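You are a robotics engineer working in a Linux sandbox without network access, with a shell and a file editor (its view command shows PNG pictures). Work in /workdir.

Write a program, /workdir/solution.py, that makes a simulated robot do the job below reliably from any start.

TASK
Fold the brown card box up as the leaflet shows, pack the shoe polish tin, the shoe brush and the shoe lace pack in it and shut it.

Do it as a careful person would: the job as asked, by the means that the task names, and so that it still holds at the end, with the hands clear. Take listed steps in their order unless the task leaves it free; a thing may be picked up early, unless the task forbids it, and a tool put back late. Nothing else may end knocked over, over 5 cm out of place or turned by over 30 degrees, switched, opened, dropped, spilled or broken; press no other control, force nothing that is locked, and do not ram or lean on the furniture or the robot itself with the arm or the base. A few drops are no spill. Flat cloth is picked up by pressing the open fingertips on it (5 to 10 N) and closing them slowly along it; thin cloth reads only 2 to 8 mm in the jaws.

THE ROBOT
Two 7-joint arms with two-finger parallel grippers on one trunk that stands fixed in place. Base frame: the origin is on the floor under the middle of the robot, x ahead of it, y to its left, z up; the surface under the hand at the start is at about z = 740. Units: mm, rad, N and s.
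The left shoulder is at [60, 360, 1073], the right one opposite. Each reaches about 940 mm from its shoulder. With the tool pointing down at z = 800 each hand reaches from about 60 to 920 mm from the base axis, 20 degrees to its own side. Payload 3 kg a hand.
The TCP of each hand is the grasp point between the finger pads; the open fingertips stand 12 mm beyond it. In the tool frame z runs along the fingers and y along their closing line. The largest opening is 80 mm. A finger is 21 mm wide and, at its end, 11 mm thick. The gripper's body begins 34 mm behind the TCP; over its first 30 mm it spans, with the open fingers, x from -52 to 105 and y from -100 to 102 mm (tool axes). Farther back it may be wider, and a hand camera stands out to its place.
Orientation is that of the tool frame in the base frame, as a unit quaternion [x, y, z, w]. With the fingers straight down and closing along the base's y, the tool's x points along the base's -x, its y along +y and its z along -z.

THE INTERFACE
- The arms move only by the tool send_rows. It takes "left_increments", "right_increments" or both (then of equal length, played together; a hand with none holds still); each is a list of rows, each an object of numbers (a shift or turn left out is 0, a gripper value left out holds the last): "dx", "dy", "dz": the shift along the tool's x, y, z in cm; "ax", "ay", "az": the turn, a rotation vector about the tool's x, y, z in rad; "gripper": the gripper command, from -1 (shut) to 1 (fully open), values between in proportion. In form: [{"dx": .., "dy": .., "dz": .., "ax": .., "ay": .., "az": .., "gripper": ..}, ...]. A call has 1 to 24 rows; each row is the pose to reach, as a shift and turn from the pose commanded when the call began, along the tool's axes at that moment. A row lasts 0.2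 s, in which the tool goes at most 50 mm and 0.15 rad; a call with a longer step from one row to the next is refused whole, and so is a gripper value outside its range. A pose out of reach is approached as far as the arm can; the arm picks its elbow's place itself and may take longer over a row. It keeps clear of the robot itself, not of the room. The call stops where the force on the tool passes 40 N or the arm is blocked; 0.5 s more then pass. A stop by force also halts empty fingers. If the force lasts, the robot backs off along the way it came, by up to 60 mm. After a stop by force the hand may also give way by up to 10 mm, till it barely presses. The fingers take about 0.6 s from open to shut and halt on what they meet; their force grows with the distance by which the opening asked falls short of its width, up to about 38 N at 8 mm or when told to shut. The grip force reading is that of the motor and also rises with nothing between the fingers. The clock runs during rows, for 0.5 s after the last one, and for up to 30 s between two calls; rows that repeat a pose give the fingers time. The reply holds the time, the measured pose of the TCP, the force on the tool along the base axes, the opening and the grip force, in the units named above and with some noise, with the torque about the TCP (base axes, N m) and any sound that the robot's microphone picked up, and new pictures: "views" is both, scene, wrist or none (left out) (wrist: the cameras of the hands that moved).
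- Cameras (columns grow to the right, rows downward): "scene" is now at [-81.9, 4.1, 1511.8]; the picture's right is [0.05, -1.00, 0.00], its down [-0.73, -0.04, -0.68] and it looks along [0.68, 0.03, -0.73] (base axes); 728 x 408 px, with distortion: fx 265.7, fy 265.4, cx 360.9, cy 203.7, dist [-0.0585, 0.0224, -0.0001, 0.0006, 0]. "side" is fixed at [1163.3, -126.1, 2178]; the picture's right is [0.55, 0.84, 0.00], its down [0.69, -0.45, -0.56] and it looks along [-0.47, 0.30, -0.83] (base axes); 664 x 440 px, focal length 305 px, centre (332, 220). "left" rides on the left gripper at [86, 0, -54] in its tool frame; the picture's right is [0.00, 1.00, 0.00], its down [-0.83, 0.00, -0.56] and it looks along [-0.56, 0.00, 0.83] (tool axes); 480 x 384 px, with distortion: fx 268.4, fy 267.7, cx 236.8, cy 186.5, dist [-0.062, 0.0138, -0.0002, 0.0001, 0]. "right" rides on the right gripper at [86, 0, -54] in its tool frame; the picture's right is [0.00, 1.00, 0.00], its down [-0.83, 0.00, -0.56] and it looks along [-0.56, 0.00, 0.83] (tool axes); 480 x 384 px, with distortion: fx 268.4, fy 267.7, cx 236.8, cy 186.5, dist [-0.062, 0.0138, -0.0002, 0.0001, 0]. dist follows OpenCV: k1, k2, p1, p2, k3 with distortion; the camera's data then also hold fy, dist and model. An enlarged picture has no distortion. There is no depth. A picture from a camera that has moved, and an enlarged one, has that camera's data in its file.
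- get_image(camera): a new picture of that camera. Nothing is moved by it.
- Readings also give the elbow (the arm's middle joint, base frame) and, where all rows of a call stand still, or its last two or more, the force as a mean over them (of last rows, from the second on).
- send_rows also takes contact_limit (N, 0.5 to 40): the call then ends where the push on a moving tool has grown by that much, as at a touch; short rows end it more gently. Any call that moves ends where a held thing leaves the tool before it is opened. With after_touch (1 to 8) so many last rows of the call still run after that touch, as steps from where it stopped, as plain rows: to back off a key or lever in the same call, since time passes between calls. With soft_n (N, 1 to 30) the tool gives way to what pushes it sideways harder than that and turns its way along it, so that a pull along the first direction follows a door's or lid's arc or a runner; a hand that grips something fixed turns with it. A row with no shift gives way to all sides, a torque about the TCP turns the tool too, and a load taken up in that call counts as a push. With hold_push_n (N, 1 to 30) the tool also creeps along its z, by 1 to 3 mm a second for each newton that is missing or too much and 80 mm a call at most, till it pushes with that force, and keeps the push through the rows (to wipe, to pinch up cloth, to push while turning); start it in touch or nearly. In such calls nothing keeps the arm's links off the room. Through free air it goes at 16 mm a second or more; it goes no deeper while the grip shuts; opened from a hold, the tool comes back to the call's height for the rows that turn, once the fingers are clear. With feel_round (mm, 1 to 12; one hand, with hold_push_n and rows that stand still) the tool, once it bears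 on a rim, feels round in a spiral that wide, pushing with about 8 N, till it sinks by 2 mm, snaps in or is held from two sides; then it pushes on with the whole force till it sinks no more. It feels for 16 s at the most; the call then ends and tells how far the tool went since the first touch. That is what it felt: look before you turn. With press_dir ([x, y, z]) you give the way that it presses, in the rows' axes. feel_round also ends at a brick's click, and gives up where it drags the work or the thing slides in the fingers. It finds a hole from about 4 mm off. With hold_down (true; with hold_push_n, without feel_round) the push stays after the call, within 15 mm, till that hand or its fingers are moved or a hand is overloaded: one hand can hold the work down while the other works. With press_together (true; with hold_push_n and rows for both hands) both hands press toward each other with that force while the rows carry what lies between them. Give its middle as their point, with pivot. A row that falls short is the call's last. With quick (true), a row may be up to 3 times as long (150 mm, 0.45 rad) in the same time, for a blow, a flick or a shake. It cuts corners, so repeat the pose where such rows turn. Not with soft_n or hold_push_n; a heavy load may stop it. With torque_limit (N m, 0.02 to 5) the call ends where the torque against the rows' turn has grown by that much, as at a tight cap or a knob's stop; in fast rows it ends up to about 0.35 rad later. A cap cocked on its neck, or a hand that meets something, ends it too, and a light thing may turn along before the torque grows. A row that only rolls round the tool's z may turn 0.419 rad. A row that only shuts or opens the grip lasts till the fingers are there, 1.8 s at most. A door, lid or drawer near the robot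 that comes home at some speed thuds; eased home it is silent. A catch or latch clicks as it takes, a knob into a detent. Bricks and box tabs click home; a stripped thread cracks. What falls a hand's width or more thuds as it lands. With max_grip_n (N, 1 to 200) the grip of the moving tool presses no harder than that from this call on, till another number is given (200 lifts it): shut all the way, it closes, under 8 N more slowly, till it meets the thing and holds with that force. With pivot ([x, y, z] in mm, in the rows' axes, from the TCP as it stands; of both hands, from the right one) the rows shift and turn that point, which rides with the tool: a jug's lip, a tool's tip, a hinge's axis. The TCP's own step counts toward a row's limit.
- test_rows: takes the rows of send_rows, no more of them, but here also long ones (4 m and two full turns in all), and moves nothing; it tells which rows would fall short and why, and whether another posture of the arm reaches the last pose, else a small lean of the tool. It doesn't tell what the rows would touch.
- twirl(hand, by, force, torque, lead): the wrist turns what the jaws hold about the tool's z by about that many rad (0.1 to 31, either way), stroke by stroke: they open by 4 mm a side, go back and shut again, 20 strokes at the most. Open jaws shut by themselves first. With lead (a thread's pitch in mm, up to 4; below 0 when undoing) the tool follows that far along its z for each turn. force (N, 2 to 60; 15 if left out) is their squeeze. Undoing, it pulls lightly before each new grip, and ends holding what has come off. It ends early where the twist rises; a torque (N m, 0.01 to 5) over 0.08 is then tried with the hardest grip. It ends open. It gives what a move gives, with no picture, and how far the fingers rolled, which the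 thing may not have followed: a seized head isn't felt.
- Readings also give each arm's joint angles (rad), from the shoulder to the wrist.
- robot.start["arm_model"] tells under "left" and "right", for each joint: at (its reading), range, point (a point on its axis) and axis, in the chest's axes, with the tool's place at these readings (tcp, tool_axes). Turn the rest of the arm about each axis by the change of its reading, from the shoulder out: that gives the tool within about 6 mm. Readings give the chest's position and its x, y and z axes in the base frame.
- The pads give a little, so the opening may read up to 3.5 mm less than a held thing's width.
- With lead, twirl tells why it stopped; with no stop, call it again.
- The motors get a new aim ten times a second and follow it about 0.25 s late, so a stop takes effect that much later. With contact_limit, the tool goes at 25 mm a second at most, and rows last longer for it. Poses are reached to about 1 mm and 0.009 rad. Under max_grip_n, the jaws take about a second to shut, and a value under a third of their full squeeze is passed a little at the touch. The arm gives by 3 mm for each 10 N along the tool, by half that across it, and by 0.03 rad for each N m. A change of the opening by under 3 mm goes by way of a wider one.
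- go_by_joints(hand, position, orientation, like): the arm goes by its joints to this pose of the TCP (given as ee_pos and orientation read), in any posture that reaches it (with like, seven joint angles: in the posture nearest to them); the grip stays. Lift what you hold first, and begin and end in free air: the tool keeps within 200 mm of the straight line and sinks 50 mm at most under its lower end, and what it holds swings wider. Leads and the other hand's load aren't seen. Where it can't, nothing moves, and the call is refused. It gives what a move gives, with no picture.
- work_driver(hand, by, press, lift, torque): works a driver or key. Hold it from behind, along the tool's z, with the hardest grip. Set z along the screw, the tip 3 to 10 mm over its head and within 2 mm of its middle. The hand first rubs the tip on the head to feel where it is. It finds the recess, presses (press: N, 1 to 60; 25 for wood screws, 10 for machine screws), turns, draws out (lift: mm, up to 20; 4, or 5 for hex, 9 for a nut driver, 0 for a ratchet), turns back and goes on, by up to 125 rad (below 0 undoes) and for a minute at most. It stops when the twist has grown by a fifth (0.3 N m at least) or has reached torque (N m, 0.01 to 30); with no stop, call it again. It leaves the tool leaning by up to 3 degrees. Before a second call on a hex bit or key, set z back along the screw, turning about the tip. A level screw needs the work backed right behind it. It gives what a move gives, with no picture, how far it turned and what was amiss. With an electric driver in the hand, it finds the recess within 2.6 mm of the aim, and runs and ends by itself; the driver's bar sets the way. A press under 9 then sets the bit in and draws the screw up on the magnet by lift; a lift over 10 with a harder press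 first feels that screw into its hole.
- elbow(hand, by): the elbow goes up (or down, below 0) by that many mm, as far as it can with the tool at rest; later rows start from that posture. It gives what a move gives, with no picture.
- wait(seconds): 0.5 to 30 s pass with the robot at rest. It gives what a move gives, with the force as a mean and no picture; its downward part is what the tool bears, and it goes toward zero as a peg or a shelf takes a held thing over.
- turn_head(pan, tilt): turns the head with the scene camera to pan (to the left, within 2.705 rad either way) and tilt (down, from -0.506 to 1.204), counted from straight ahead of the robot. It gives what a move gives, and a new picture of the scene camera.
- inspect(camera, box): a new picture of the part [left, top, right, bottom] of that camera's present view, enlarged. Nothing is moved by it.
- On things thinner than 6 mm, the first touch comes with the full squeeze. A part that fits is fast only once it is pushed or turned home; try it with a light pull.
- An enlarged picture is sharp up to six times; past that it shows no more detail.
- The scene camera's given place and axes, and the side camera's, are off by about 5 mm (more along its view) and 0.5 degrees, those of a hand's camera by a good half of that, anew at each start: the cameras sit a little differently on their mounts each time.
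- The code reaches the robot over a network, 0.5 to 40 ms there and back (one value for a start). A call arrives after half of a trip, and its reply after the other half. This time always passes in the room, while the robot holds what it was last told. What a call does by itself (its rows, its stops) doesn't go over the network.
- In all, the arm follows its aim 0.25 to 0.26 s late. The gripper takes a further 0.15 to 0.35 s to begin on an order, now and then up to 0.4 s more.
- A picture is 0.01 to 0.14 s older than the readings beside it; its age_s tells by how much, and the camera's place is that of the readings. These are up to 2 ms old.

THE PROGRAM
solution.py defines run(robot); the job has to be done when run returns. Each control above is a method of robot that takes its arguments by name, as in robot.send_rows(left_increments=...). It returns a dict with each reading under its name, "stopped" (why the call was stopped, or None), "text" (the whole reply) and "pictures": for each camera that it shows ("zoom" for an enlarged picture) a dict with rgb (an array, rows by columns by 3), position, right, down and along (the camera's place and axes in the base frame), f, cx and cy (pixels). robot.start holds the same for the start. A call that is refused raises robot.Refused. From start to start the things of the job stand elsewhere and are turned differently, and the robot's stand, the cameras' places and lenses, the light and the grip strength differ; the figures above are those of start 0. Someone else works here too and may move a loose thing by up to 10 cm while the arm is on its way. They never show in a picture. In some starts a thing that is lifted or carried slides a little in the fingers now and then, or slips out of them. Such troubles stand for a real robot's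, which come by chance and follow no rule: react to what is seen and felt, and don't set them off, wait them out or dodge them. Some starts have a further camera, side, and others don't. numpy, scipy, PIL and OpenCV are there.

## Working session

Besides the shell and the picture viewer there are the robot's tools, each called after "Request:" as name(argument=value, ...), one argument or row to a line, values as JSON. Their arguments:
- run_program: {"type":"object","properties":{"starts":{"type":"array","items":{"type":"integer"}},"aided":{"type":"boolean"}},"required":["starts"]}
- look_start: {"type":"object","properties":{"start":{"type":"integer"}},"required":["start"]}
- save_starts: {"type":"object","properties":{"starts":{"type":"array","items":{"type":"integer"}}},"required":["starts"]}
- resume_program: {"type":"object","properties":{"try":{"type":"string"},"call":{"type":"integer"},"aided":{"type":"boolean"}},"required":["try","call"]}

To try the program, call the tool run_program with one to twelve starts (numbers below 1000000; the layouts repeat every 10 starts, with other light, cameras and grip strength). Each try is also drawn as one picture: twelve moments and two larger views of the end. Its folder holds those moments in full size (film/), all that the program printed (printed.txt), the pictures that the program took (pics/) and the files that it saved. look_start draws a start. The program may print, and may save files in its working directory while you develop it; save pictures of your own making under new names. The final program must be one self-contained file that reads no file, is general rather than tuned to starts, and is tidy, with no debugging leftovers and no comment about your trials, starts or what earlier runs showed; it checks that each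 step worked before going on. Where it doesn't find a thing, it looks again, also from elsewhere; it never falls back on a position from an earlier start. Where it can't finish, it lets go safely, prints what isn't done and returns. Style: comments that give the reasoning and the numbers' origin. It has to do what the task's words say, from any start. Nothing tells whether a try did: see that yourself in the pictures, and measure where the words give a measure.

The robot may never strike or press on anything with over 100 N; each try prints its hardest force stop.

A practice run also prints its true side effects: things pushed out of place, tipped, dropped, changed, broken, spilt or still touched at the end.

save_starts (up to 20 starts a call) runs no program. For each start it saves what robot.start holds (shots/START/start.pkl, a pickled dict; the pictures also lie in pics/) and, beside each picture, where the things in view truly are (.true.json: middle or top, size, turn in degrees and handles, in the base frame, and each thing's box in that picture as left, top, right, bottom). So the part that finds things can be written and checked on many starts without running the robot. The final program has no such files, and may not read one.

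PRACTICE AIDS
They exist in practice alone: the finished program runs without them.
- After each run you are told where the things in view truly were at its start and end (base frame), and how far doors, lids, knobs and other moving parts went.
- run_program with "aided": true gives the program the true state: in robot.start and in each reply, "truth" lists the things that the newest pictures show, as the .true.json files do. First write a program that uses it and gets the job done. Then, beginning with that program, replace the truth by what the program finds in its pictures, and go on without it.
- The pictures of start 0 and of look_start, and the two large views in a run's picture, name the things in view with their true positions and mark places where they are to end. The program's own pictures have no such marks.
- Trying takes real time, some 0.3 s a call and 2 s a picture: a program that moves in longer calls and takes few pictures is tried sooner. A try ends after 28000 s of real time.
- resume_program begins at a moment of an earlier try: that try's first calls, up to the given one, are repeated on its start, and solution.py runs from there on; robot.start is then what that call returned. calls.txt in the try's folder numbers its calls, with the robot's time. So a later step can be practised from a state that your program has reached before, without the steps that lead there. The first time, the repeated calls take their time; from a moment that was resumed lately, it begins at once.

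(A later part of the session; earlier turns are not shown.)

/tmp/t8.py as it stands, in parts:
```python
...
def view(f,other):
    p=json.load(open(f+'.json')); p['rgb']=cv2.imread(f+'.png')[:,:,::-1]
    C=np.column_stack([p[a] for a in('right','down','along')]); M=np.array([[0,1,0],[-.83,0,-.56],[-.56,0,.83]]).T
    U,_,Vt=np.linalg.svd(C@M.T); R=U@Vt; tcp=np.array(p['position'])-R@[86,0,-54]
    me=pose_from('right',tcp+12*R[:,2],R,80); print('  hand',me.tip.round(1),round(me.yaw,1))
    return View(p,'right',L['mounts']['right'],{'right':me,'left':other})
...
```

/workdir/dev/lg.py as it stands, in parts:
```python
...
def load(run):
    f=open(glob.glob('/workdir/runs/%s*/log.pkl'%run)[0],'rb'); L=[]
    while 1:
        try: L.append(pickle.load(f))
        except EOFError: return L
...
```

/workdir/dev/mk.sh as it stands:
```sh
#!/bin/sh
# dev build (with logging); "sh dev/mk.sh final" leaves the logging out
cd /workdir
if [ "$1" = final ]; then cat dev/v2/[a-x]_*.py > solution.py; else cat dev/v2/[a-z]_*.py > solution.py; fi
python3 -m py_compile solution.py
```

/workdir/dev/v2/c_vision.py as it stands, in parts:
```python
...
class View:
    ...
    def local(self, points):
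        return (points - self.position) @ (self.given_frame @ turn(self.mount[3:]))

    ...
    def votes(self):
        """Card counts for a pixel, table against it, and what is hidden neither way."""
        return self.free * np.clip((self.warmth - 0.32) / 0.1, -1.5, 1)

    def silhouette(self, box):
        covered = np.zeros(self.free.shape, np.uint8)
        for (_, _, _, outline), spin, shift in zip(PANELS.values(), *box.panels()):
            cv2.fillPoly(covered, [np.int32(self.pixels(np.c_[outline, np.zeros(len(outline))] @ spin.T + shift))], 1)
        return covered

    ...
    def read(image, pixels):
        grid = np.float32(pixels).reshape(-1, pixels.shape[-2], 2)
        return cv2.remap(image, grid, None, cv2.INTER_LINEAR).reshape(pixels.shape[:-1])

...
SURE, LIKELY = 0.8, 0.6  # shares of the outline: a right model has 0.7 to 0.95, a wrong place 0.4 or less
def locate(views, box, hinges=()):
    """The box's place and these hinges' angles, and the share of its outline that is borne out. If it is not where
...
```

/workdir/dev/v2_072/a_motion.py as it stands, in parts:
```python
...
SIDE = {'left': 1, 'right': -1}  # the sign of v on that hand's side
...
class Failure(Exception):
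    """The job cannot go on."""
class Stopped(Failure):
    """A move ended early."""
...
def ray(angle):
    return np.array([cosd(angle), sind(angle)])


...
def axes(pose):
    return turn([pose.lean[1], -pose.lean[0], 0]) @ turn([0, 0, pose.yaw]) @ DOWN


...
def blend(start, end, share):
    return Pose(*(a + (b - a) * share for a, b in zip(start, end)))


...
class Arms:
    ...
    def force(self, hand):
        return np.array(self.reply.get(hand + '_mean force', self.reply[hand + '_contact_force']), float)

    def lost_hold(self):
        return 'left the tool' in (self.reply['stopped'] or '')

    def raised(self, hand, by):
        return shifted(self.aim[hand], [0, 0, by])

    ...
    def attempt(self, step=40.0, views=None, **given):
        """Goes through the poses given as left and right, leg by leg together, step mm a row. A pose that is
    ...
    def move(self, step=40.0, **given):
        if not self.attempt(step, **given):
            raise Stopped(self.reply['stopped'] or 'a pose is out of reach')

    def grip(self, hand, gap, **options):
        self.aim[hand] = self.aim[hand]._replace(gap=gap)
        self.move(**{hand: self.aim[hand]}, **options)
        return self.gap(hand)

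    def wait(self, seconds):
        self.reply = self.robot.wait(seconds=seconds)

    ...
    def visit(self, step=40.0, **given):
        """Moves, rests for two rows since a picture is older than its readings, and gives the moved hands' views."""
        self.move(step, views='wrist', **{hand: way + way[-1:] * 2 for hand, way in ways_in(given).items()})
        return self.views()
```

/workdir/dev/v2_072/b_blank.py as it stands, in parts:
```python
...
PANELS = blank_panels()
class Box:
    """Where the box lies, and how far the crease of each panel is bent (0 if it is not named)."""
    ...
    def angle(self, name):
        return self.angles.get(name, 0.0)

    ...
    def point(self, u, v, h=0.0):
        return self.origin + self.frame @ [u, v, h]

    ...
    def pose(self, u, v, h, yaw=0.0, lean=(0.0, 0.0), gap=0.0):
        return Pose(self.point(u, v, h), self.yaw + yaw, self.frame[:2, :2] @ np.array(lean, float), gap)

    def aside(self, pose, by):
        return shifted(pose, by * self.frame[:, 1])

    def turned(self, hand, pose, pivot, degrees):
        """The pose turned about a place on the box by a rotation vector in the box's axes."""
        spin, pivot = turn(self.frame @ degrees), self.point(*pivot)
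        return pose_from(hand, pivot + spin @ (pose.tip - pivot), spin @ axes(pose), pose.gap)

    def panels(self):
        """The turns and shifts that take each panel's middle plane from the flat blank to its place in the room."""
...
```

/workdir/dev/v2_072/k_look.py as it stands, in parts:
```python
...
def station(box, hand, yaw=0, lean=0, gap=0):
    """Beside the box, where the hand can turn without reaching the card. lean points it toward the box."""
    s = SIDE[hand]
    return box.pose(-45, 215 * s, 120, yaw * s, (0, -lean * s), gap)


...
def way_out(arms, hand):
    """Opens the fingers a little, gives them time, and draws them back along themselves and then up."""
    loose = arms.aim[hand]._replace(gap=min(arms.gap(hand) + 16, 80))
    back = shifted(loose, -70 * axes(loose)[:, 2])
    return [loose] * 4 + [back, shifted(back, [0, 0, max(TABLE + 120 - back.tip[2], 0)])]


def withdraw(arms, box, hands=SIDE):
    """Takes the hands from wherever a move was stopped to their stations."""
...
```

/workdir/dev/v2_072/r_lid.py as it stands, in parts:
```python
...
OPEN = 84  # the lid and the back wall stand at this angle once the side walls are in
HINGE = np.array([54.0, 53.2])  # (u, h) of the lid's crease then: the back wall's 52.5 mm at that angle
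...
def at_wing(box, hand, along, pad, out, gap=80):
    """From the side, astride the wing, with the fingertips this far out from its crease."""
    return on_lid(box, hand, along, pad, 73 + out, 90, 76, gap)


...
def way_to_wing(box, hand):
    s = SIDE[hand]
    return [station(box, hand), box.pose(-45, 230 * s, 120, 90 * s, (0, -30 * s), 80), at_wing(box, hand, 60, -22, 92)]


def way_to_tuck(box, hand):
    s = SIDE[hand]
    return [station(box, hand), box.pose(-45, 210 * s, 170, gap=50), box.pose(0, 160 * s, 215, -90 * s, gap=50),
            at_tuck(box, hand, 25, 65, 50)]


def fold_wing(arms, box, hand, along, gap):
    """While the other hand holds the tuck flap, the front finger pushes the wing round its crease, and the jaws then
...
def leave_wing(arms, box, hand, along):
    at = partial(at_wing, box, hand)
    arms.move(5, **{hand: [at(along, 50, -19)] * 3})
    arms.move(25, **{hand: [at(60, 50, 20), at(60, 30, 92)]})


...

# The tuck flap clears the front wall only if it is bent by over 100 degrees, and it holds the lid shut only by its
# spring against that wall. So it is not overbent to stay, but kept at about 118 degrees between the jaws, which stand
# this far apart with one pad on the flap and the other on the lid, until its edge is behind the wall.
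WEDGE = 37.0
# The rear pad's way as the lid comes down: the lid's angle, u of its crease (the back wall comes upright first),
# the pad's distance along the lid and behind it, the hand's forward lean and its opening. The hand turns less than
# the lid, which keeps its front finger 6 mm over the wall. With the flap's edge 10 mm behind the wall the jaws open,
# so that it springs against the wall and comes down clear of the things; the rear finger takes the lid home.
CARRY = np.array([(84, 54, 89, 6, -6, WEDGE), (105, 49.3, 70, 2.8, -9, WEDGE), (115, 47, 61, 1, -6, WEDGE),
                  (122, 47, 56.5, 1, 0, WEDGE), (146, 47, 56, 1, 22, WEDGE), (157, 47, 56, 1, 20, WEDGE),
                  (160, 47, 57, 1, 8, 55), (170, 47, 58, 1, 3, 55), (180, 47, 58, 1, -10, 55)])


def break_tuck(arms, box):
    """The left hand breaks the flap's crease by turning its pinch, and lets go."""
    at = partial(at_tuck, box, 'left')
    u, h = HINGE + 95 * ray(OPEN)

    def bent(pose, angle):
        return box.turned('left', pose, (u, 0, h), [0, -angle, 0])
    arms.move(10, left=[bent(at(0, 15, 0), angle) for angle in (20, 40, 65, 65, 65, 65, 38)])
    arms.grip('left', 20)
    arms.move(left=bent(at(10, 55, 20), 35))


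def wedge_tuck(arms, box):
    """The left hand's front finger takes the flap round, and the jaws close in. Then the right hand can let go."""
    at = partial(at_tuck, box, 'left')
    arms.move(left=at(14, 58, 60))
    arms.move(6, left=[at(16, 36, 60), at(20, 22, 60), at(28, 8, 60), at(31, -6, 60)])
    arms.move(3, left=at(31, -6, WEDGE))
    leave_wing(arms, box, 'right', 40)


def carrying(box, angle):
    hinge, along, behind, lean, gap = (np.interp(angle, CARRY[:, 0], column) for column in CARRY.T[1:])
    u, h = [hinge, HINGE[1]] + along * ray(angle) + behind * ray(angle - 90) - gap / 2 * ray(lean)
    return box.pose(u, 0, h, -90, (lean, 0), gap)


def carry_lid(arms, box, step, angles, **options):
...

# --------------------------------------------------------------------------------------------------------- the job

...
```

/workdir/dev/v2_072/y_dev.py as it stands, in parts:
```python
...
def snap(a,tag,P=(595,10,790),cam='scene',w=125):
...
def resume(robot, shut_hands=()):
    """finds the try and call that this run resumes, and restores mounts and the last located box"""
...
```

```bash
cd /workdir; python3 - <<'E'
p='dev/v2/r_lid.py'; s=open(p).read()
a=s.index('# The tuck flap clears the front wall only'); b=s.index('# --------------------------------------------------------------------------------------------------------- the job')
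new='''# The tuck flap clears the front wall only if it is bent by over 100 degrees, and it holds the lid shut only by its
# spring against that wall. So it is not overbent to stay, but kept at about 118 degrees between the jaws, which stand
# this far apart with one pad on the flap and the other on the lid, until its edge is behind the wall.
WEDGE = 37.0
# The rear pad's way as the lid comes down: the lid's angle, u of its crease (the back wall comes upright first),
# the pad's distance along the lid and behind it, the hand's forward lean and its opening. The hand turns less than
# the lid, which keeps its front finger 6 mm over the wall. With the flap's edge 10 mm behind the wall the jaws open,
# so that it springs against the wall and comes down clear of the things; the rear finger takes the lid home.
CARRY = np.array([(84, 54, 89, 6, -6, WEDGE), (105, 49.3, 70, 2.8, -9, WEDGE), (115, 47, 61, 1, -6, WEDGE),
                  (122, 47, 56.5, 1, 0, WEDGE), (146, 47, 56, 1, 22, WEDGE), (157, 47, 56, 1, 20, WEDGE),
                  (160, 47, 57, 1, 8, 55), (170, 47, 58, 1, 3, 55), (180, 47, 58, 1, -10, 55)])
# The same for a lid that has sprung open again. The open hand pushes it to 140 degrees; then, by these leans and
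# openings, its front fingertip follows the arc of the flap, 33 to 36 mm from the crease, till it is wedged anew.
PUSH = ((84, 54, 150, 0, -12, 80), (84, 54, 88, 10, -12, 80), (105, 48, 84, 2, -16, 80), (122, 47, 72, 1, -20, 80),
        (140, 47, 56, 1, -24, 80))
CATCH = ((-22, 70), (-15, 64), (-8, 58), (-1, 52), (5, 47), (11, 42), (16.5, WEDGE))


def break_tuck(arms, box):
    """The left hand breaks the flap's crease by turning its pinch, and lets go."""
    at = partial(at_tuck, box, 'left')
    u, h = HINGE + 95 * ray(OPEN)

    def bent(pose, angle):
        return box.turned('left', pose, (u, 0, h), [0, -angle, 0])
    arms.move(10, left=[bent(at(0, 15, 0), angle) for angle in (20, 40, 65, 65, 65, 65, 38)])
    arms.grip('left', 20)
    arms.move(left=bent(at(10, 55, 20), 35))


def wedge_tuck(arms, box):
    """The left hand's front finger takes the flap round, and the jaws close in. Then the right hand can let go."""
    at = partial(at_tuck, box, 'left')
    arms.move(left=at(14, 58, 60))
    arms.move(6, left=[at(16, 36, 60), at(20, 22, 60), at(28, 8, 60), at(31, -6, 60)])
    arms.move(3, left=at(31, -6, WEDGE))
    leave_wing(arms, box, 'right', 40)


def rear_pad(box, angle, hinge, along, behind, lean, gap):
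    u, h = [hinge, HINGE[1]] + along * ray(angle) + behind * ray(angle - 90) - gap / 2 * ray(lean)
    return box.pose(u, 0, h, -90, (lean, 0), gap)


def carrying(box, *angles):
    return [rear_pad(box, *(np.interp(angle, CARRY[:, 0], column) for column in CARRY.T)) for angle in angles]


def carry_lid(arms, step, way, **options):
    """The flap may slide in the jaws on the way, so a stop for that is no reason to give up."""
    if not (arms.attempt(step, left=way, **options)
            or arms.lost_hold() and arms.attempt(step, left=way[-1], **options)):
        raise Stopped('the lid meets something on its way down')


def side_view(arms, box, hand='right'):
    """From the side the lid's angle shows well, and the other hand hides nothing."""
    return arms.visit(**{hand: at_wing(box, hand, 60, 30, 92)})


def recentred(box, views, angles):
    """Nothing holds the box now, and the jaws may have slid it along u. Gives the box shifted by as much, at the
    left hand's place; its yaw stays, since the hand must not twist on the lid."""
    found, share = locate(views, box.bent(angles))
    slid = box.local(found.point(HINGE[0], found.local(box.point(HINGE[0], 0))[1]))[0] - HINGE[0]
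    return Box(box.point(slid if share > LIKELY else 0, 0), box.yaw, box.angles)


def check_flaps(arms, box):
    """The tuck flap shows from the side, and a wing that is still out from the front, where it stands against the
    table. The left hand allows no view from inside, so a folded wing may read as little as 55 degrees."""
    flaps, side = {'right wing': 89, 'tuck': 100}, side_view(arms, box)
    box = recentred(box, side, flaps)
    front = arms.visit(right=way_to_wing(box, 'right')[::-1] + [box.pose(-45, -200, 160)])
    found, share = locate(front + side, box.bent(flaps), list(flaps))
    if share > LIKELY and min(map(found.angle, flaps)) < 40:
        raise Failure('the right wing or the tuck flap does not stay folded')
    return box.bent({'right wing': 89})


def tip_lid(arms, box, way):
    """Takes the lid forward along this way. The box would sooner slide than bend at that crease, so meanwhile the
    right hand's shut fingers stand 1.5 mm before the middle of its front wall."""
    near = [station(box, 'right'), box.pose(-110, -130, 70, 0, (30, 0)), box.pose(-85, 0, 35, 0, (55, 0))]
    arms.move(right=near)
    arms.move(8, right=box.pose(-59.5, 0, 22, 0, (55, 0)))
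    carry_lid(arms, 6, way)
    arms.move(right=near[::-1] + way_to_wing(box, 'right')[1:])


def start_down(arms, box):
    tip_lid(arms, box, carrying(box, 95, 105, 115))
    carry_lid(arms, 6, carrying(box, 122, 131, 140))


def start_down_again(arms, box):
    above, *way = (rear_pad(box, *row) for row in PUSH)
    arms.move(left=way_to_tuck(box, 'left')[:-1] + [above], right=way_to_wing(box, 'right')[::-1])
    tip_lid(arms, box, way)
    carry_lid(arms, 10, [rear_pad(box, *PUSH[-1][:4], *jaws) for jaws in CATCH for _ in range(3)])


def lower_lid(arms, box):
    """Takes the wedged lid down from 140 degrees, presses it home with 5 N and holds it while its crease sets."""
    box = recentred(box, side_view(arms, box), {'back': 90, 'lid': 52, 'tuck': 118})
    carry_lid(arms, 6, carrying(box, 146))
    # The flap's edge passes the wall's top at about 152 degrees. If it lands on the wall, it is not forced.
    carry_lid(arms, 4, carrying(box, 157), contact_limit=5)
    carry_lid(arms, 4, carrying(box, 160) * 4)
    arms.attempt(4, contact_limit=12, left=carrying(box, 170, 180))
    for _ in range(6):
        arms.move(1, left=[arms.raised('left', -2)] * 6)
        if arms.force('left')[2] > 5:
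            break
    arms.wait(4)
    arms.move(4, left=arms.raised('left', 40))


def leave_lid(arms, box):
    """Opens wide and rises over the reach of a lid that springs up, before the hand goes aside."""
    arms.grip('left', 80)
    arms.move(12, left=rear_pad(box, *PUSH[0]))
    arms.move(left=way_to_tuck(box, 'left')[-2::-1])


def look_at_lid(arms, box):
    """Looks from the right, and in doubt from the left too. The walls' tops have nearly the outline of a shut lid,
    so of the fits to a shut and to open lids that one counts which best covers the card's colour."""
    views = []
    for hand in ('right', 'left'):
        if hand == 'left':
            arms.move(left=way_to_wing(box, 'left'))
        views += side_view(arms, box, hand)
        fits = [locate(views, box.bent({'back': 90, 'lid': lid, 'tuck': tuck}), ['lid'])
                for lid, tuck in ((90, 88), (45, 68), (15, 64))]
        found, share = max(fits, key=lambda fit: sum(np.sum(view.silhouette(fit[0]) * view.votes()) for view in views))
        if share > LIKELY:
            return found
    raise Failure('the lid is not seen to be shut')


def shut_lid(arms, box):
    """The right hand keeps its wing pinched, which holds the lid, while the left one folds the tuck flap."""
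    fold_wing(arms, box, 'right', 40, 13)
    break_tuck(arms, box)
    wedge_tuck(arms, box)
    box = check_flaps(arms, box)
    for start in (start_down, start_down_again, start_down_again):
        try:
            start(arms, box)
            lower_lid(arms, box)
            leave_lid(arms, box)
        except Stopped:
            leave_lid(arms, box)
            withdraw(arms, box, ['right'])
            arms.move(right=way_to_wing(box, 'right'))
        box = look_at_lid(arms, box)
        if box.angle('lid') > 80:  # a shut lid is bent by about 90 degrees
            return box
    raise Failure('the lid does not stay shut')


'''
open(p,'w').write(s[:a]+new+s[b:])
E
cat > /tmp/k.py <<'E'
import sys,glob; sys.path.insert(0,'/workdir/dev')
import numpy as np, kin, lg
exec(''.join(open(f).read() for f in sorted(glob.glob('/workdir/dev/v2/[a-x]_*.py'))))
np.set_printoptions(precision=2,suppress=True,linewidth=200)
L=lg.load('072_start116'); r=[x[4] for x in L if x[0]==251][0]
for X in (575,605):
  box=Box([X,0,740],0); q=r['right_joint angles']; print(np.array(kin.S['arm_model']['right']['range']).T)
  way=[box.pose(-45,-200,160),station(box, 'right'), box.pose(-110, -130, 70, 0, (30, 0)), box.pose(-85, 0, 35, 0, (55, 0)),box.pose(-59.5, 0, 22, 0, (55, 0))]
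  for a,b in zip(way,way[1:]):
    for t in np.linspace(0,1,6):
        p=blend(a,b,t); q,e1,e2=kin.ik('right',p.tip-12*axes(p)[:,2],axes(p),q,pull=0.02)
    print(X,q,'%.1f %.3f'%(e1,e2),'elbow',kin.fk('right',q)[2][3].round(0),'wrist',kin.fk('right',q)[2][5].round(0))
  q=r['left_joint angles']
  way=[rear_pad(box,*row) for row in PUSH]+[rear_pad(box, *PUSH[-1][:4], *j) for j in CATCH]
  for p in way:
    q,e1,e2=kin.ik('left',p.tip-12*axes(p)[:,2],axes(p),q,pull=0.02); c=p.tip-box.origin; f=c[[0,2]]-p.gap/2*ray(p.lean[0])
    cr=np.array([47,53.2])+95*ray(140); d=f-cr
    print('  L',c.round(0),'front tip',f.round(0),'r %.1f T %.0f'%(np.hypot(*d),np.degrees(np.arctan2(d[1],d[0]))%360-140),'%.1f %.3f'%(e1,e2))
E
python3 /tmp/k.py; python3 - <<'E'
import sys; sys.path.insert(0,'/workdir/dev')
from lg import *
L=load('072_start116')
for n,name,c,kw,r in L:
    if c and c[0].startswith('raise_front') and 'right_joint angles' in r: print(n,c[0],r['right_ee_pos'],r['right_joint angles'],r['right_elbow'])
    if 240<=n<=249: print(n,c[:2],r.get('left_finger_gap'),r.get('right_finger_gap'))
E
```

```text
[[-2.86 -1.73 -2.86  0.1  -2.86 -0.58 -3.65]
 [ 2.86  1.73  2.86  3.04  2.86  3.12  2.08]]
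575 [ 0.14  0.19  0.16  2.43 -0.06  0.53  0.34] 0.0 0.000 elbow [ 195. -328. 1369.] wrist [ 447. -244. 1079.]
575 [ 1.22  0.43 -0.42  2.68  0.67 -0.36  0.19] 0.0 0.000 elbow [ 160. -183. 1329.] wrist [ 281. -146.  956.]
575 [ 1.53  0.97 -0.43  2.2   1.17 -0.58  0.15] 10.5 0.047 elbow [ 108.  -58. 1189.] wrist [260. -13. 829.]
575 [ 1.45  1.02 -0.42  2.13  1.12 -0.58  0.15] 10.5 0.047 elbow [ 130.  -58. 1174.] wrist [286. -13. 816.]
  L [ 31.   0. 211.] front tip [ -9. 219.] r 106.1 T -59 0.0 0.000
  L [ 34.   0. 148.] front tip [ -5. 156.] r 46.8 T -76 0.0 0.000
  L [-10.   0. 146.] front tip [-49. 157.] r 48.4 T -22 0.0 0.000
  L [-28.   0. 128.] front tip [-65. 142.] r 48.5 T 5 0.0 0.000
  L [-32.   0. 106.] front tip [-68. 123.] r 43.4 T 29 0.0 0.000
  L [-28.   0. 103.] front tip [-60. 116.] r 34.4 T 37 0.0 0.000
  L [-26.   0.  98.] front tip [-57. 107.] r 32.2 T 54 0.0 0.000
  L [-24.   0.  94.] front tip [-53.  98.] r 31.4 T 71 0.0 0.000
  L [-21.   0.  90.] front tip [-47.  91.] r 31.8 T 87 0.0 0.000
  L [-19.   0.  88.] front tip [-42.  86.] r 32.7 T 100 0.0 0.000
  L [-16.   0.  86.] front tip [-36.  82.] r 34.0 T 112 0.0 0.000
  L [-13.   0.  85.] front tip [-31.  79.] r 35.2 T 122 0.0 0.000
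[[-2.86 -1.73 -2.86  0.1  -2.86 -0.58 -3.65]
 [ 2.86  1.73  2.86  3.04  2.86  3.12  2.08]]
605 [ 0.14  0.25  0.14  2.33 -0.06  0.57  0.33] 0.0 0.000 elbow [ 214. -327. 1359.] wrist [ 477. -243. 1079.]
605 [ 1.15  0.46 -0.41  2.6   0.66 -0.32  0.14] 0.0 0.000 elbow [ 175. -184. 1323.] wrist [ 310. -142.  956.]
605 [ 1.44  0.98 -0.41  2.14  1.13 -0.58  0.11] 10.3 0.046 elbow [ 134.  -62. 1185.] wrist [290. -10. 829.]
605 [ 1.36  1.03 -0.39  2.06  1.1  -0.58  0.09] 10.0 0.045 elbow [ 156.  -63. 1170.] wrist [316.  -8. 816.]
  L [ 31.   0. 211.] front tip [ -9. 219.] r 106.1 T -59 0.0 0.000
  L [ 34.   0. 148.] front tip [ -5. 156.] r 46.8 T -76 0.0 0.000
  L [-10.   0. 146.] front tip [-49. 157.] r 48.4 T -22 0.0 0.000
  L [-28.   0. 128.] front tip [-65. 142.] r 48.5 T 5 0.0 0.000
  L [-32.   0. 106.] front tip [-68. 123.] r 43.4 T 29 0.0 0.000
  L [-28.   0. 103.] front tip [-60. 116.] r 34.4 T 37 0.0 0.000
  L [-26.   0.  98.] front tip [-57. 107.] r 32.2 T 54 0.0 0.000
  L [-24.   0.  94.] front tip [-53.  98.] r 31.4 T 71 0.0 0.000
  L [-21.   0.  90.] front tip [-47.  91.] r 31.8 T 87 0.0 0.000
  L [-19.   0.  88.] front tip [-42.  86.] r 32.7 T 100 0.0 0.000
  L [-16.   0.  86.] front tip [-36.  82.] r 34.0 T 112 0.0 0.000
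  L [-13.   0.  85.] front tip [-31.  79.] r 35.2 T 122 0.0 0.000
27 raise_front:2 [470.9, -71.4, 726.1] [1.642, 1.084, -0.906, 2.456, -0.408, -0.503, 1.58] [102.9, -54.9, 1173.7]
28 raise_front:5 [548.6, -68.2, 777.5] [1.422, 0.901, -0.897, 2.323, -0.555, -0.361, 1.457] [163.4, -93.7, 1227.3]
29 raise_front:8 [557.9, -68.4, 774.8] [1.388, 0.909, -0.88, 2.293, -0.56, -0.354, 1.45] [174.8, -95.4, 1226.0]
30 raise_front:8 [561.1, -68.7, 774.6] [1.375, 0.908, -0.874, 2.283, -0.564, -0.351, 1.447] [177.8, -96.5, 1225.5]
31 raise_front:8 [563.9, -68.3, 774.1] [1.365, 0.909, -0.869, 2.274, -0.565, -0.347, 1.445] [178.1, -96.0, 1225.8]
32 raise_front:11 [564.1, -68.1, 774.2] [1.365, 0.909, -0.869, 2.274, -0.565, -0.347, 1.445] [178.1, -96.0, 1225.8]
33 raise_front:12 [512.6, -69.6, 780.3] [1.543, 0.89, -0.939, 2.431, -0.485, -0.389, 1.445] [131.5, -84.8, 1235.5]
34 raise_front:13 [505.0, -156.5, 851.5] [-0.253, 0.265, 0.599, 2.571, -0.262, 0.136, 1.059] [215.1, -351.3, 1360.1]
240 ['fold_wing:7', 'shut_lid:2'] 1.6 80.2
241 ['fold_wing:8', 'shut_lid:2'] 1.6 80.2
242 ['fold_wing:9', 'shut_lid:2'] 1.6 13.5
243 ['break_tuck:7', 'shut_lid:3'] 1.7 12.8
244 ['break_tuck:8', 'shut_lid:3'] 20.4 12.9
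245 ['break_tuck:9', 'shut_lid:3'] 20.4 12.9
246 ['wedge_tuck:3', 'shut_lid:6'] 59.7 12.9
247 ['wedge_tuck:4', 'shut_lid:6'] 59.7 12.8
248 ['wedge_tuck:5', 'shut_lid:6'] 37.1 12.8
249 ['leave_wing:2', 'wedge_tuck:6'] 37.1 79.5
```

```bash
cd /workdir; cat > /tmp/k.py <<'E'
import sys,glob; sys.path.insert(0,'/workdir/dev')
import numpy as np, kin, lg
exec(''.join(open(f).read() for f in sorted(glob.glob('/workdir/dev/v2/[a-x]_*.py'))))
np.set_printoptions(precision=2,suppress=True,linewidth=200)
L=lg.load('072_start116'); r=[x[4] for x in L if x[0]==251][0]
def boxes(g):
    B={'body':((-33,-104,-110),(33,104,-45)),'block':((-52,-17,-95),(-27,17,-56)),'cam':((72,-15,-88),(105,15,-56)),'link7':((-48,-48,-230),(48,90,-110))}
    for s,nm in((1,'+'),(-1,'-')):
        for k,(t,z0,z1) in enumerate([(10.2,-18,0),(14,-23,-20),(19,-29,-26),(25,-46,-34)]):
            y=sorted([s*g/2,s*(g/2+t)]); B['f%d'%k+nm]=((-10.5,y[0],z0),(10.5,y[1],z1))
    return B
def dist(p,q):
    best=(999,)
    for an,(lo,hi) in boxes(p.gap).items():
        P=np.stack(np.meshgrid(*[np.linspace(l,h,max(2,int((h-l)/5))) for l,h in zip(lo,hi)]),-1).reshape(-1,3)
        Q=(P@axes(p).T+p.tip-q.tip)@axes(q)
        for bn,(l2,h2) in boxes(q.gap).items():
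            e=np.maximum(np.array(l2)-Q,Q-np.array(h2)); d=(np.linalg.norm(np.maximum(e,0),axis=1)+np.minimum(e.max(1),0)).min()
            best=min(best,(round(d),an,bn))
    return best
for P,v in((36,-20),(40,-15),(36,-30)):
 for X,Y,yaw in ((578,25,-4),(578,-25,4),(605,25,4)):
  box=Box([X,Y,740],yaw); q=r['right_joint angles']
  way=[box.pose(-45,-200,160),station(box, 'right'), box.pose(-100, -130, 70, 0, (20, 0)), box.pose(-80, v, 35, 0, (P, 0)),box.pose(-61, v, 18, 0, (P, 0))]
  worst=0;q6=0
  for a,b in zip(way,way[1:]):
    for t in np.linspace(0,1,6):
        p=blend(a,b,t); q,e1,e2=kin.ik('right',p.tip-12*axes(p)[:,2],axes(p),q,pull=0.02); worst=max(worst,e1); q6=min(q6,q[5])
  print(P,v,X,Y,q,'%.1f q6 %.2f'%(worst,q6),'elbow',kin.fk('right',q)[2][3].round(0),[dist(way[-1],c) for c in carrying(box,105,110,115)])
E
python3 /tmp/k.py
```

```text
36 -20 578 25 [ 1.63  0.95 -0.68  2.18  0.91 -0.08  0.4 ] 0.0 q6 -0.08 elbow [  94.  -63. 1205.] [(35, 'link7', 'body'), (23, 'link7', 'body'), (12, 'link7', 'body')]
36 -20 578 -25 [ 0.93  0.73 -0.05  2.28  0.95 -0.52 -0.15] 0.0 q6 -0.52 elbow [ 226. -145. 1254.] [(35, 'link7', 'body'), (23, 'link7', 'body'), (12, 'link7', 'body')]
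36 -20 605 25 [ 1.25  0.84 -0.35  2.08  1.14 -0.28 -0.18] 0.0 q6 -0.28 elbow [ 178.  -96. 1225.] [(35, 'link7', 'body'), (23, 'link7', 'body'), (12, 'link7', 'body')]
40 -15 578 25 [ 1.69  1.02 -0.71  2.16  0.98 -0.11  0.4 ] 0.0 q6 -0.11 elbow [  77.  -54. 1185.] [(45, 'link7', 'body'), (33, 'link7', 'body'), (21, 'link7', 'body')]
40 -15 578 -25 [ 0.96  0.77 -0.07  2.28  0.9  -0.58 -0.07] 6.5 q6 -0.58 elbow [ 224. -135. 1244.] [(45, 'link7', 'body'), (33, 'link7', 'body'), (21, 'link7', 'body')]
40 -15 605 25 [ 1.03  0.85 -0.09  2.02  1.2  -0.5  -0.35] 0.0 q6 -0.50 elbow [ 217. -114. 1220.] [(45, 'link7', 'body'), (33, 'link7', 'body'), (21, 'link7', 'body')]
36 -30 578 25 [ 1.61  0.93 -0.66  2.2   0.95 -0.11  0.34] 0.0 q6 -0.11 elbow [ 100.  -66. 1210.] [(35, 'link7', 'body'), (23, 'link7', 'body'), (12, 'link7', 'body')]
36 -30 578 -25 [ 0.88  0.72 -0.02  2.31  0.91 -0.54 -0.14] 0.0 q6 -0.54 elbow [ 234. -153. 1256.] [(35, 'link7', 'body'), (23, 'link7', 'body'), (12, 'link7', 'body')]
36 -30 605 25 [ 0.96  0.81 -0.05  2.03  1.28 -0.45 -0.48] 0.0 q6 -0.45 elbow [ 227. -128. 1232.] [(35, 'link7', 'body'), (23, 'link7', 'body'), (12, 'link7', 'body')]
```

```bash
cd /workdir; python3 - <<'E'
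s=open('/tmp/k.py').read()
s=s[:s.index('for P,v in')]+'''
for P,v,roll in((36,-10,20),(36,0,20),(33,0,22)):
 for X,Y,yaw in ((578,30,-4),(578,-30,4),(605,30,4),(605,-30,-4)):
  box=Box([X,Y,740],yaw); q=r['right_joint angles']
  def at(u,v,h): return box.turned('right',box.pose(u,v,h,0,(P,0)),(u,v,h),[roll,0,0])
  way=[box.pose(-45,-200,160),station(box, 'right'), at(-100, -130, 80), at(-80, v, 35),at(-61, v, 22)]
  worst=0;q6=0
  for a,b in zip(way,way[1:]):
    for t in np.linspace(0,1,6):
        p=blend(a,b,t); q,e1,e2=kin.ik('right',p.tip-12*axes(p)[:,2],axes(p),q,pull=0.02); worst=max(worst,e1); q6=min(q6,q[5])
  print(P,v,X,Y,q,'%.1f q6 %.2f'%(worst,q6),'elbow',kin.fk('right',q)[2][3].round(0),[dist(way[-1],c) for c in carrying(box,115,122)],way[-1].yaw-yaw,way[-1].lean)
'''
open('/tmp/k.py','w').write(s)
E
python3 /tmp/k.py
```

```text
36 -10 578 30 [ 0.8   0.78  0.11  2.23  0.67 -0.58  0.33] 39.8 q6 -0.58 elbow [ 250. -154. 1241.] [(-2, 'link7', 'body'), (-15, 'link7', 'body')] -6.558023040624732 [37.77 14.66]
36 -10 578 -30 [ 0.47  0.73  0.22  2.43  0.28 -0.58  0.34] 50.6 q6 -0.58 elbow [ 294. -223. 1255.] [(-2, 'link7', 'body'), (-15, 'link7', 'body')] -6.558023040624732 [35.36 19.77]
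36 -10 605 30 [ 0.54  0.8   0.25  2.22  0.47 -0.58  0.2 ] 29.0 q6 -0.58 elbow [ 291. -198. 1237.] [(-2, 'link7', 'body'), (-15, 'link7', 'body')] -6.558023040624732 [35.36 19.77]
36 -10 605 -30 [ 0.6   0.75  0.14  2.32  0.47 -0.58  0.37] 46.9 q6 -0.58 elbow [ 281. -195. 1248.] [(-2, 'link7', 'body'), (-15, 'link7', 'body')] -6.558023040624732 [37.77 14.66]
36 0 578 30 [ 0.81  0.79  0.12  2.19  0.72 -0.58  0.29] 39.8 q6 -0.58 elbow [ 248. -150. 1238.] [(-1, 'link7', 'body'), (-12, 'link7', 'body')] -6.558023040624732 [37.77 14.66]
36 0 578 -30 [ 0.5   0.73  0.21  2.41  0.3  -0.58  0.34] 50.4 q6 -0.58 elbow [ 290. -215. 1254.] [(-1, 'link7', 'body'), (-12, 'link7', 'body')] -6.558023040624732 [35.36 19.77]
36 0 605 30 [ 0.56  0.8   0.25  2.19  0.51 -0.58  0.18] 29.0 q6 -0.58 elbow [ 288. -192. 1235.] [(-1, 'link7', 'body'), (-12, 'link7', 'body')] -6.558023040624732 [35.36 19.77]
36 0 605 -30 [ 0.62  0.76  0.14  2.29  0.5  -0.58  0.36] 46.9 q6 -0.58 elbow [ 279. -190. 1246.] [(-1, 'link7', 'body'), (-12, 'link7', 'body')] -6.558023040624732 [37.77 14.66]
33 0 578 30 [ 0.68  0.78  0.22  2.21  0.66 -0.58  0.28] 33.8 q6 -0.58 elbow [ 267. -171. 1241.] [(-5, 'link7', 'body'), (-17, 'link7', 'body')] -6.590684096857842 [35.02 17.06]
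33 0 578 -30 [ 0.35  0.74  0.33  2.41  0.28 -0.58  0.28] 36.1 q6 -0.58 elbow [ 305. -243. 1254.] [(-5, 'link7', 'body'), (-17, 'link7', 'body')] -6.590684096857842 [32.31 21.77]
33 0 605 30 [ 0.43  0.81  0.37  2.2   0.49 -0.58  0.12] 15.8 q6 -0.58 elbow [ 304. -216. 1235.] [(-5, 'link7', 'body'), (-17, 'link7', 'body')] -6.590684096857842 [32.31 21.77]
33 0 605 -30 [ 0.48  0.76  0.26  2.3   0.46 -0.58  0.31] 35.4 q6 -0.58 elbow [ 295. -215. 1248.] [(-5, 'link7', 'body'), (-17, 'link7', 'body')] -6.590684096857842 [35.02 17.06]
```

```bash
cd /workdir; python3 - <<'E'
s=open('/tmp/k.py').read()
s=s[:s.index('for P,v,roll in')]+'''
r=[x[4] for x in L if x[0]==254][0]
PTS={}
for n,(p,_,_,o) in PANELS.items():
    o=np.array(o,float); g=[]
    for a,b in zip(o,np.roll(o,-1,0)): g+=list(np.linspace(a,b,int(np.linalg.norm(b-a)/1.5)+2))
    PTS[n]=np.c_[np.array(g),np.zeros(len(g))]
FOLD={'front':85.5,'back':90,'lid':25,'tuck':114}
for sd in SIDE: FOLD.update({sd+' outer':90,sd+' top':90,sd+' inner':90,sd+' front ear':89,sd+' back ear':89,sd+' wing':88})
def card(p,box):
    out={}
    for (n,P),R,t in zip(PTS.items(),*box.panels()):
        Q=(P@R.T+t-p.tip)@axes(p)
        for bn,(l2,h2) in boxes(p.gap).items():
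            e=np.maximum(np.array(l2)-Q,Q-np.array(h2)); d=(np.linalg.norm(np.maximum(e,0),axis=1)+np.minimum(e.max(1),0)).min()-1
            k=bn[:2] if bn[0]=='f' else bn
            out[k]=min(out.get(k,(999,)),(round(d),n))
    low=min((np.array([[x,y,z] for x in(lo[0],hi[0]) for y in(lo[1],hi[1]) for z in(lo[2],hi[2])])@axes(p).T+p.tip)[:,2].min() for lo,hi in boxes(p.gap).values())-740
    return {k:v for k,v in out.items() if v[0]<25},round(low)
if __name__=='__main__':
 for a,lean,v,h in((25,70,-48,28),(35,70,-42,28),(45,70,-32,28),(35,60,-48,22),(45,60,-38,22)):
  for X,Y,yaw in ((578,30,-4),(578,-30,4),(605,30,4),(605,-30,-4)):
    box=Box([X,Y,740],yaw,FOLD); q=r['right_joint angles']
    def at(u,v,h): return box.turned('right',box.pose(u,v,h,-90,(0,lean)),(u,v,h),[0,0,-a])
    way=[at_wing(box,'right',60,30,92), at(-90, -150, 70),at(-62, v, h)]
    worst=0
    for A,b in zip(way,way[1:]):
      for t in np.linspace(0,1,8):
        p=blend(A,b,t); q,e1,e2=kin.ik('right',p.tip-12*axes(p)[:,2],axes(p),q,pull=0.02); worst=max(worst,e1)
    print(a,lean,X,Y,q,'%.1f'%worst,'elbow',kin.fk('right',q)[2][3].round(0))
  print('   ',dist(way[-1],carrying(box,122)[0]),card(way[-1],box))
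'''
open('/tmp/k.py','w').write(s)
E
python3 /tmp/k.py
```

```text
25 70 578 30 [-0.02  0.7   0.48  2.28  2.45  0.86 -0.11] 0.0 elbow [ 321. -328. 1267.]
25 70 578 -30 [-0.14  0.67  0.41  2.32  2.08  0.91  0.05] 0.0 elbow [ 317. -362. 1275.]
25 70 605 30 [-0.06  0.75  0.46  2.17  2.15  0.81  0.06] 0.0 elbow [ 330. -338. 1255.]
25 70 605 -30 [-0.11  0.68  0.43  2.29  2.28  0.88 -0.02] 0.0 elbow [ 320. -355. 1271.]
    (24, 'cam', 'body') ({'body': (12, 'right outer'), 'f0': (10, 'front'), 'f1': (7, 'front'), 'f2': (2, 'front'), 'f3': (3, 'front')}, -2)
35 70 578 30 [ 0.    0.7   0.5   2.31  2.73  0.91 -0.23] 0.0 elbow [ 319. -320. 1267.]
35 70 578 -30 [-0.12  0.66  0.43  2.36  2.36  0.92 -0.07] 0.0 elbow [ 314. -355. 1278.]
35 70 605 30 [-0.02  0.73  0.47  2.2   2.45  0.83 -0.08] 0.0 elbow [ 327. -329. 1259.]
35 70 605 -30 [-0.09  0.68  0.45  2.33  2.56  0.91 -0.14] 0.0 elbow [ 318. -347. 1273.]
    (14, 'cam', 'body') ({'body': (12, 'front'), 'f0': (11, 'front'), 'f1': (10, 'front'), 'f2': (7, 'front'), 'f3': (4, 'front')}, -2)
45 70 578 30 [ 2.65  1.73 -1.    2.36  2.86  0.75 -3.65] 208.8 elbow [-175. -154.  980.]
45 70 578 -30 [ 2.86  1.73 -0.71  2.61  2.86  0.94 -3.65] 245.8 elbow [-216. -225.  962.]
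45 70 605 30 [ 2.49  1.73 -1.05  2.36  2.86  0.95 -3.65] 249.6 elbow [-139. -117.  983.]
45 70 605 -30 [ 2.66  1.73 -0.9   2.46  2.86  0.86 -3.65] 245.5 elbow [-180. -162.  973.]
    (1, 'cam', 'body') ({'body': (11, 'front'), 'f0': (12, 'front'), 'f1': (12, 'front'), 'f2': (11, 'front'), 'f3': (11, 'front')}, -2)
35 60 578 30 [ 0.13  0.64  0.41  2.26  2.79  0.69 -0.15] 0.0 elbow [ 302. -294. 1282.]
35 60 578 -30 [-0.01  0.59  0.38  2.33  2.39  0.72  0.01] 0.0 elbow [ 301. -331. 1292.]
35 60 605 30 [0.09 0.68 0.4  2.16 2.47 0.63 0.01] 0.0 elbow [ 313. -304. 1271.]
35 60 605 -30 [ 0.03  0.62  0.38  2.29  2.6   0.7  -0.05] 0.0 elbow [ 304. -321. 1287.]
    (7, 'cam', 'body') ({'body': (11, 'front'), 'f0': (13, 'base'), 'f1': (11, 'front'), 'f2': (6, 'front'), 'f3': (3, 'front')}, 5)
45 60 578 30 [ 2.48  1.73 -1.08  2.36  2.86  0.92 -3.65] 161.6 elbow [-136. -114.  985.]
45 60 578 -30 [ 2.55  1.73 -0.94  2.55  2.86  1.15 -3.65] 210.5 elbow [-156. -135.  976.]
45 60 605 30 [ 2.32  1.73 -1.14  2.34  2.86  1.13 -3.65] 152.0 elbow [-93. -84. 990.]
45 60 605 -30 [ 2.43  1.73 -1.04  2.43  2.86  1.03 -3.65] 184.5 elbow [-124. -106.  982.]
    (-1, 'cam', 'body') ({'body': (9, 'front'), 'f0': (14, 'base'), 'f1': (13, 'front'), 'f2': (11, 'front'), 'f3': (9, 'front')}, 5)
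```

```bash
cd /workdir; python3 - <<'E'
s=open('/tmp/k.py').read()
s=s[:s.index("if __name__")]+'''
for X,Y,yaw in ((578,30,-4),(578,-30,4),(605,30,4),(605,-30,-4)):
    box=Box([X,Y,740],yaw,FOLD); q=r['right_joint angles']
    def at(u,v,h): return box.pose(u,v,h,-110,(20,56))
    way=[at_wing(box,'right',60,30,92), at(-75, -140, 60),at(-72,-75,33),at(-65, -62, 28)]
    worst=0
    for A,b in zip(way,way[1:]):
      for t in np.linspace(0,1,8):
        p=blend(A,b,t); q,e1,e2=kin.ik('right',p.tip-12*axes(p)[:,2],axes(p),q,pull=0.02); worst=max(worst,e1)
        if X==605 and Y==-30: print('  ',(p.tip-box.origin).round(0),card(p,box.bent({'back':84,'lid':0})),card(p,box)[0],dist(p,carrying(box,115)[0]))
    print(X,Y,q,'%.1f'%worst,'elbow',kin.fk('right',q)[2][3].round(0))
print('   ',dist(way[-1],carrying(box,122)[0]),dist(way[-1],carrying(box,140)[0]),card(way[-1],box),card(way[-1],box.bent({'lid':50,'tuck':118})))
'''
open('/tmp/k.py','w').write(s)
E
python3 /tmp/k.py
```

```text
578 30 [0.09 0.61 0.4  2.26 2.32 0.66 0.07] 0.0 elbow [ 300. -307. 1288.]
578 -30 [-0.04  0.58  0.35  2.31  1.94  0.75  0.22] 0.0 elbow [ 299. -340. 1294.]
605 30 [0.04 0.67 0.4  2.16 1.99 0.65 0.26] 0.0 elbow [ 314. -318. 1274.]
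   [  59. -169.  112.] ({}, 73) {} (117, 'f0-', 'block')
   [  38. -164.  104.] ({}, 69) {} (115, 'f0-', 'block')
   [  18. -159.   97.] ({}, 65) {} (114, 'f0-', 'block')
   [  -3. -154.   90.] ({}, 61) {} (114, 'cam', 'block')
   [ -23. -149.   82.] ({}, 57) {} (106, 'cam', 'block')
   [ -44. -144.   75.] ({}, 53) {} (102, 'cam', 'block')
   [ -64. -139.   67.] ({}, 48) {} (100, 'cam', 'block')
   [ -85. -134.   60.] ({}, 44) {} (97, 'cam', 'body')
   [ -85. -134.   60.] ({}, 44) {} (97, 'cam', 'body')
   [ -84. -125.   56.] ({}, 40) {} (88, 'cam', 'body')
   [ -82. -116.   52.] ({}, 36) {} (79, 'cam', 'body')
   [ -81. -107.   48.] ({}, 32) {} (69, 'cam', 'body')
   [-80. -97.  45.] ({'f0': (23, 'front')}, 28) {'f0': (23, 'front')} (60, 'cam', 'body')
   [-79. -88.  41.] ({'f0': (15, 'front')}, 24) {'f0': (15, 'front')} (51, 'cam', 'body')
   [-78. -79.  37.] ({'f0': (9, 'front'), 'f1': (23, 'front')}, 20) {'f0': (9, 'front'), 'f1': (23, 'front')} (43, 'cam', 'body')
   [-77. -70.  33.] ({'f0': (9, 'front'), 'f1': (15, 'front'), 'f2': (19, 'front')}, 17) {'f0': (9, 'front'), 'f1': (15, 'front'), 'f2': (19, 'front')} (35, 'cam', 'body')
   [-77. -70.  33.] ({'f0': (9, 'front'), 'f1': (15, 'front'), 'f2': (19, 'front')}, 17) {'f0': (9, 'front'), 'f1': (15, 'front'), 'f2': (19, 'front')} (35, 'cam', 'body')
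   [-76. -68.  32.] ({'f0': (9, 'front'), 'f1': (13, 'front'), 'f2': (16, 'right outer'), 'f3': (23, 'right outer')}, 16) {'f0': (9, 'front'), 'f1': (13, 'front'), 'f2': (16, 'right outer'), 'f3': (23, 'right outer')} (33, 'cam', 'body')
   [-75. -66.  32.] ({'f0': (8, 'front'), 'f1': (11, 'front'), 'f2': (14, 'right outer'), 'f3': (21, 'right outer')}, 15) {'f0': (8, 'front'), 'f1': (11, 'front'), 'f2': (14, 'right outer'), 'f3': (21, 'right outer')} (32, 'cam', 'body')
   [-74. -64.  31.] ({'f0': (8, 'front'), 'f1': (9, 'front'), 'f2': (12, 'right outer'), 'f3': (19, 'right outer')}, 14) {'f0': (8, 'front'), 'f1': (9, 'front'), 'f2': (12, 'right outer'), 'f3': (19, 'right outer')} (31, 'cam', 'body')
   [-73. -63.  30.] ({'f0': (8, 'front'), 'f1': (7, 'front'), 'f2': (10, 'right outer'), 'f3': (17, 'right outer')}, 14) {'f0': (8, 'front'), 'f1': (7, 'front'), 'f2': (10, 'right outer'), 'f3': (17, 'right outer')} (29, 'cam', 'body')
   [-71. -61.  29.] ({'f0': (7, 'front'), 'f1': (5, 'front'), 'f2': (8, 'front'), 'f3': (15, 'right outer')}, 13) {'f0': (7, 'front'), 'f1': (5, 'front'), 'f2': (8, 'front'), 'f3': (15, 'right outer')} (28, 'cam', 'body')
   [-70. -59.  29.] ({'body': (23, 'front'), 'f0': (7, 'front'), 'f1': (4, 'front'), 'f2': (6, 'front'), 'f3': (13, 'front')}, 12) {'body': (23, 'front'), 'f0': (7, 'front'), 'f1': (4, 'front'), 'f2': (6, 'front'), 'f3': (13, 'front')} (27, 'cam', 'body')
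   [-69. -57.  28.] ({'body': (20, 'right outer'), 'f0': (7, 'front'), 'f1': (3, 'front'), 'f2': (4, 'front'), 'f3': (10, 'right outer')}, 12) {'body': (20, 'right outer'), 'f0': (7, 'front'), 'f1': (3, 'front'), 'f2': (4, 'front'), 'f3': (10, 'right outer')} (26, 'cam', 'body')
605 -30 [-0.01  0.6   0.36  2.28  2.14  0.7   0.16] 0.0 elbow [ 302. -334. 1291.]
    (19, 'cam', 'body') (10, 'cam', 'block') ({'body': (20, 'right outer'), 'f0': (7, 'front'), 'f1': (3, 'front'), 'f2': (4, 'front'), 'f3': (10, 'right outer')}, 12) ({'body': (20, 'right outer'), 'f0': (7, 'front'), 'f1': (3, 'front'), 'f2': (4, 'front'), 'f3': (10, 'right outer')}, 12)
```

```bash
cd /workdir; python3 - <<'E'
p='dev/v2/r_lid.py'; s=open(p).read()
a=s.index('def check_flaps'); b=s.index('def lower_lid')
new='''def check_flaps(arms, box):
    """The tuck flap shows from the side, and a wing that is still out from the front, where it stands against the
    table. The left hand allows no view from inside, so a folded wing may read as little as 55 degrees."""
    flaps, way = {'right wing': 89, 'tuck': 100}, way_to_wing(box, 'right')
    front = arms.visit(right=way[::-1] + [box.pose(-45, -200, 160)])
    side = arms.visit(right=way)
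    box = recentred(box, side, flaps)
    found, share = locate(front + side, box.bent(flaps), list(flaps))
    if share > LIKELY and min(map(found.angle, flaps)) < 40:
        raise Failure('the right wing or the tuck flap does not stay folded')
    return box.bent({'right wing': 89})


def tip_lid(arms, box):
    """Takes the wedged lid to 140 degrees. The box would sooner slide than bend at that new crease, so at first the
    right hand's shut fingers stand 2 mm before its front wall."""
    def stop(u, v, h):
        return box.pose(u, v, h, -110, (20, 56))
    near = [way_to_wing(box, 'right')[-1], stop(-75, -140, 60), stop(-75, -70, 31)]
    arms.move(20, right=near)
    arms.move(5, right=stop(-65, -64, 28))
    carry_lid(arms, 6, carrying(box, 95, 105, 115))
    arms.move(20, right=near[::-1])
    carry_lid(arms, 6, carrying(box, 122, 131, 140))
    return box


def catch_lid(arms, box):
    """Takes a lid that has sprung open to 140 degrees, and wedges its flap there."""
    above, *way = (rear_pad(box, *row) for row in PUSH)
    arms.move(left=way_to_tuck(box, 'left')[:-1] + [above])
    carry_lid(arms, 8, way)
    box = recentred(box, side_view(arms, box), {'back': 90, 'lid': 50, 'tuck': 65})
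    carry_lid(arms, 10, [rear_pad(box, *PUSH[-1][:4], *jaws) for jaws in CATCH for _ in range(3)])
    return box


'''
s=s[:a]+new+s[b:]
s=s.replace('''    for start in (start_down, start_down_again, start_down_again):
        try:
            start(arms, box)
            lower_lid(arms, box)
            leave_lid(arms, box)
        except Stopped:
            leave_lid(arms, box)
            withdraw(arms, box, ['right'])
            arms.move(right=way_to_wing(box, 'right'))
        box = look_at_lid(arms, box)
''','''    for begin in (tip_lid, catch_lid, catch_lid):
        try:
            lower_lid(arms, begin(arms, box))
        except Stopped:
            arms.move(15, right=way_out(arms, 'right'))
        leave_lid(arms, box)
        box = look_at_lid(arms, box)
''')
open(p,'w').write(s)
E
cat > dev/v2/z_run.py <<'E'

def run(robot):
    a,box,n=resume(robot)
    a.aim['left']=a.aim['left']._replace(gap=20); a.aim['right']=a.aim['right']._replace(gap=13)
    G=globals(); lower0=lower_lid; count=[0]
    def lower_(arms,box):
        count[0]+=1
        if count[0]>1: return lower0(arms,box)
        recentred(box, side_view(arms, box), {'back': 90, 'lid': 52, 'tuck': 118})
        snap(arms,'wedged',w=60,cam='side')
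        raise Stopped('forced')
    catch0=catch_lid
    def catch_(arms,box):
        out=catch0(arms,box); snap(arms,'caught',w=60,cam='side'); return out
    G.update(lower_lid=lower_,catch_lid=catch_,fold_wing=lambda *k:None,break_tuck=lambda *k:None)
    try: shut_lid(a,box); print('shut')
    except (Failure,robot.Refused) as e: print('FAIL',e)
E
sh dev/mk.sh; ls runs/072_start116/pics | grep -c side; ls runs/072_start116/loc_*
```

```text
2
runs/072_start116/loc_003.pkl
runs/072_start116/loc_009.pkl
runs/072_start116/loc_015.pkl
runs/072_start116/loc_026.pkl
runs/072_start116/loc_035.pkl
runs/072_start116/loc_057.pkl
runs/072_start116/loc_080.pkl
runs/072_start116/loc_103.pkl
runs/072_start116/loc_121.pkl
runs/072_start116/loc_140.pkl
runs/072_start116/loc_153.pkl
runs/072_start116/loc_168.pkl
runs/072_start116/loc_180.pkl
runs/072_start116/loc_188.pkl
runs/072_start116/loc_200.pkl
runs/072_start116/loc_210.pkl
runs/072_start116/loc_221.pkl
runs/072_start116/loc_222.pkl
runs/072_start116/loc_235.pkl
runs/072_start116/loc_254.pkl
runs/072_start116/loc_263.pkl
runs/072_start116/loc_266.pkl
```

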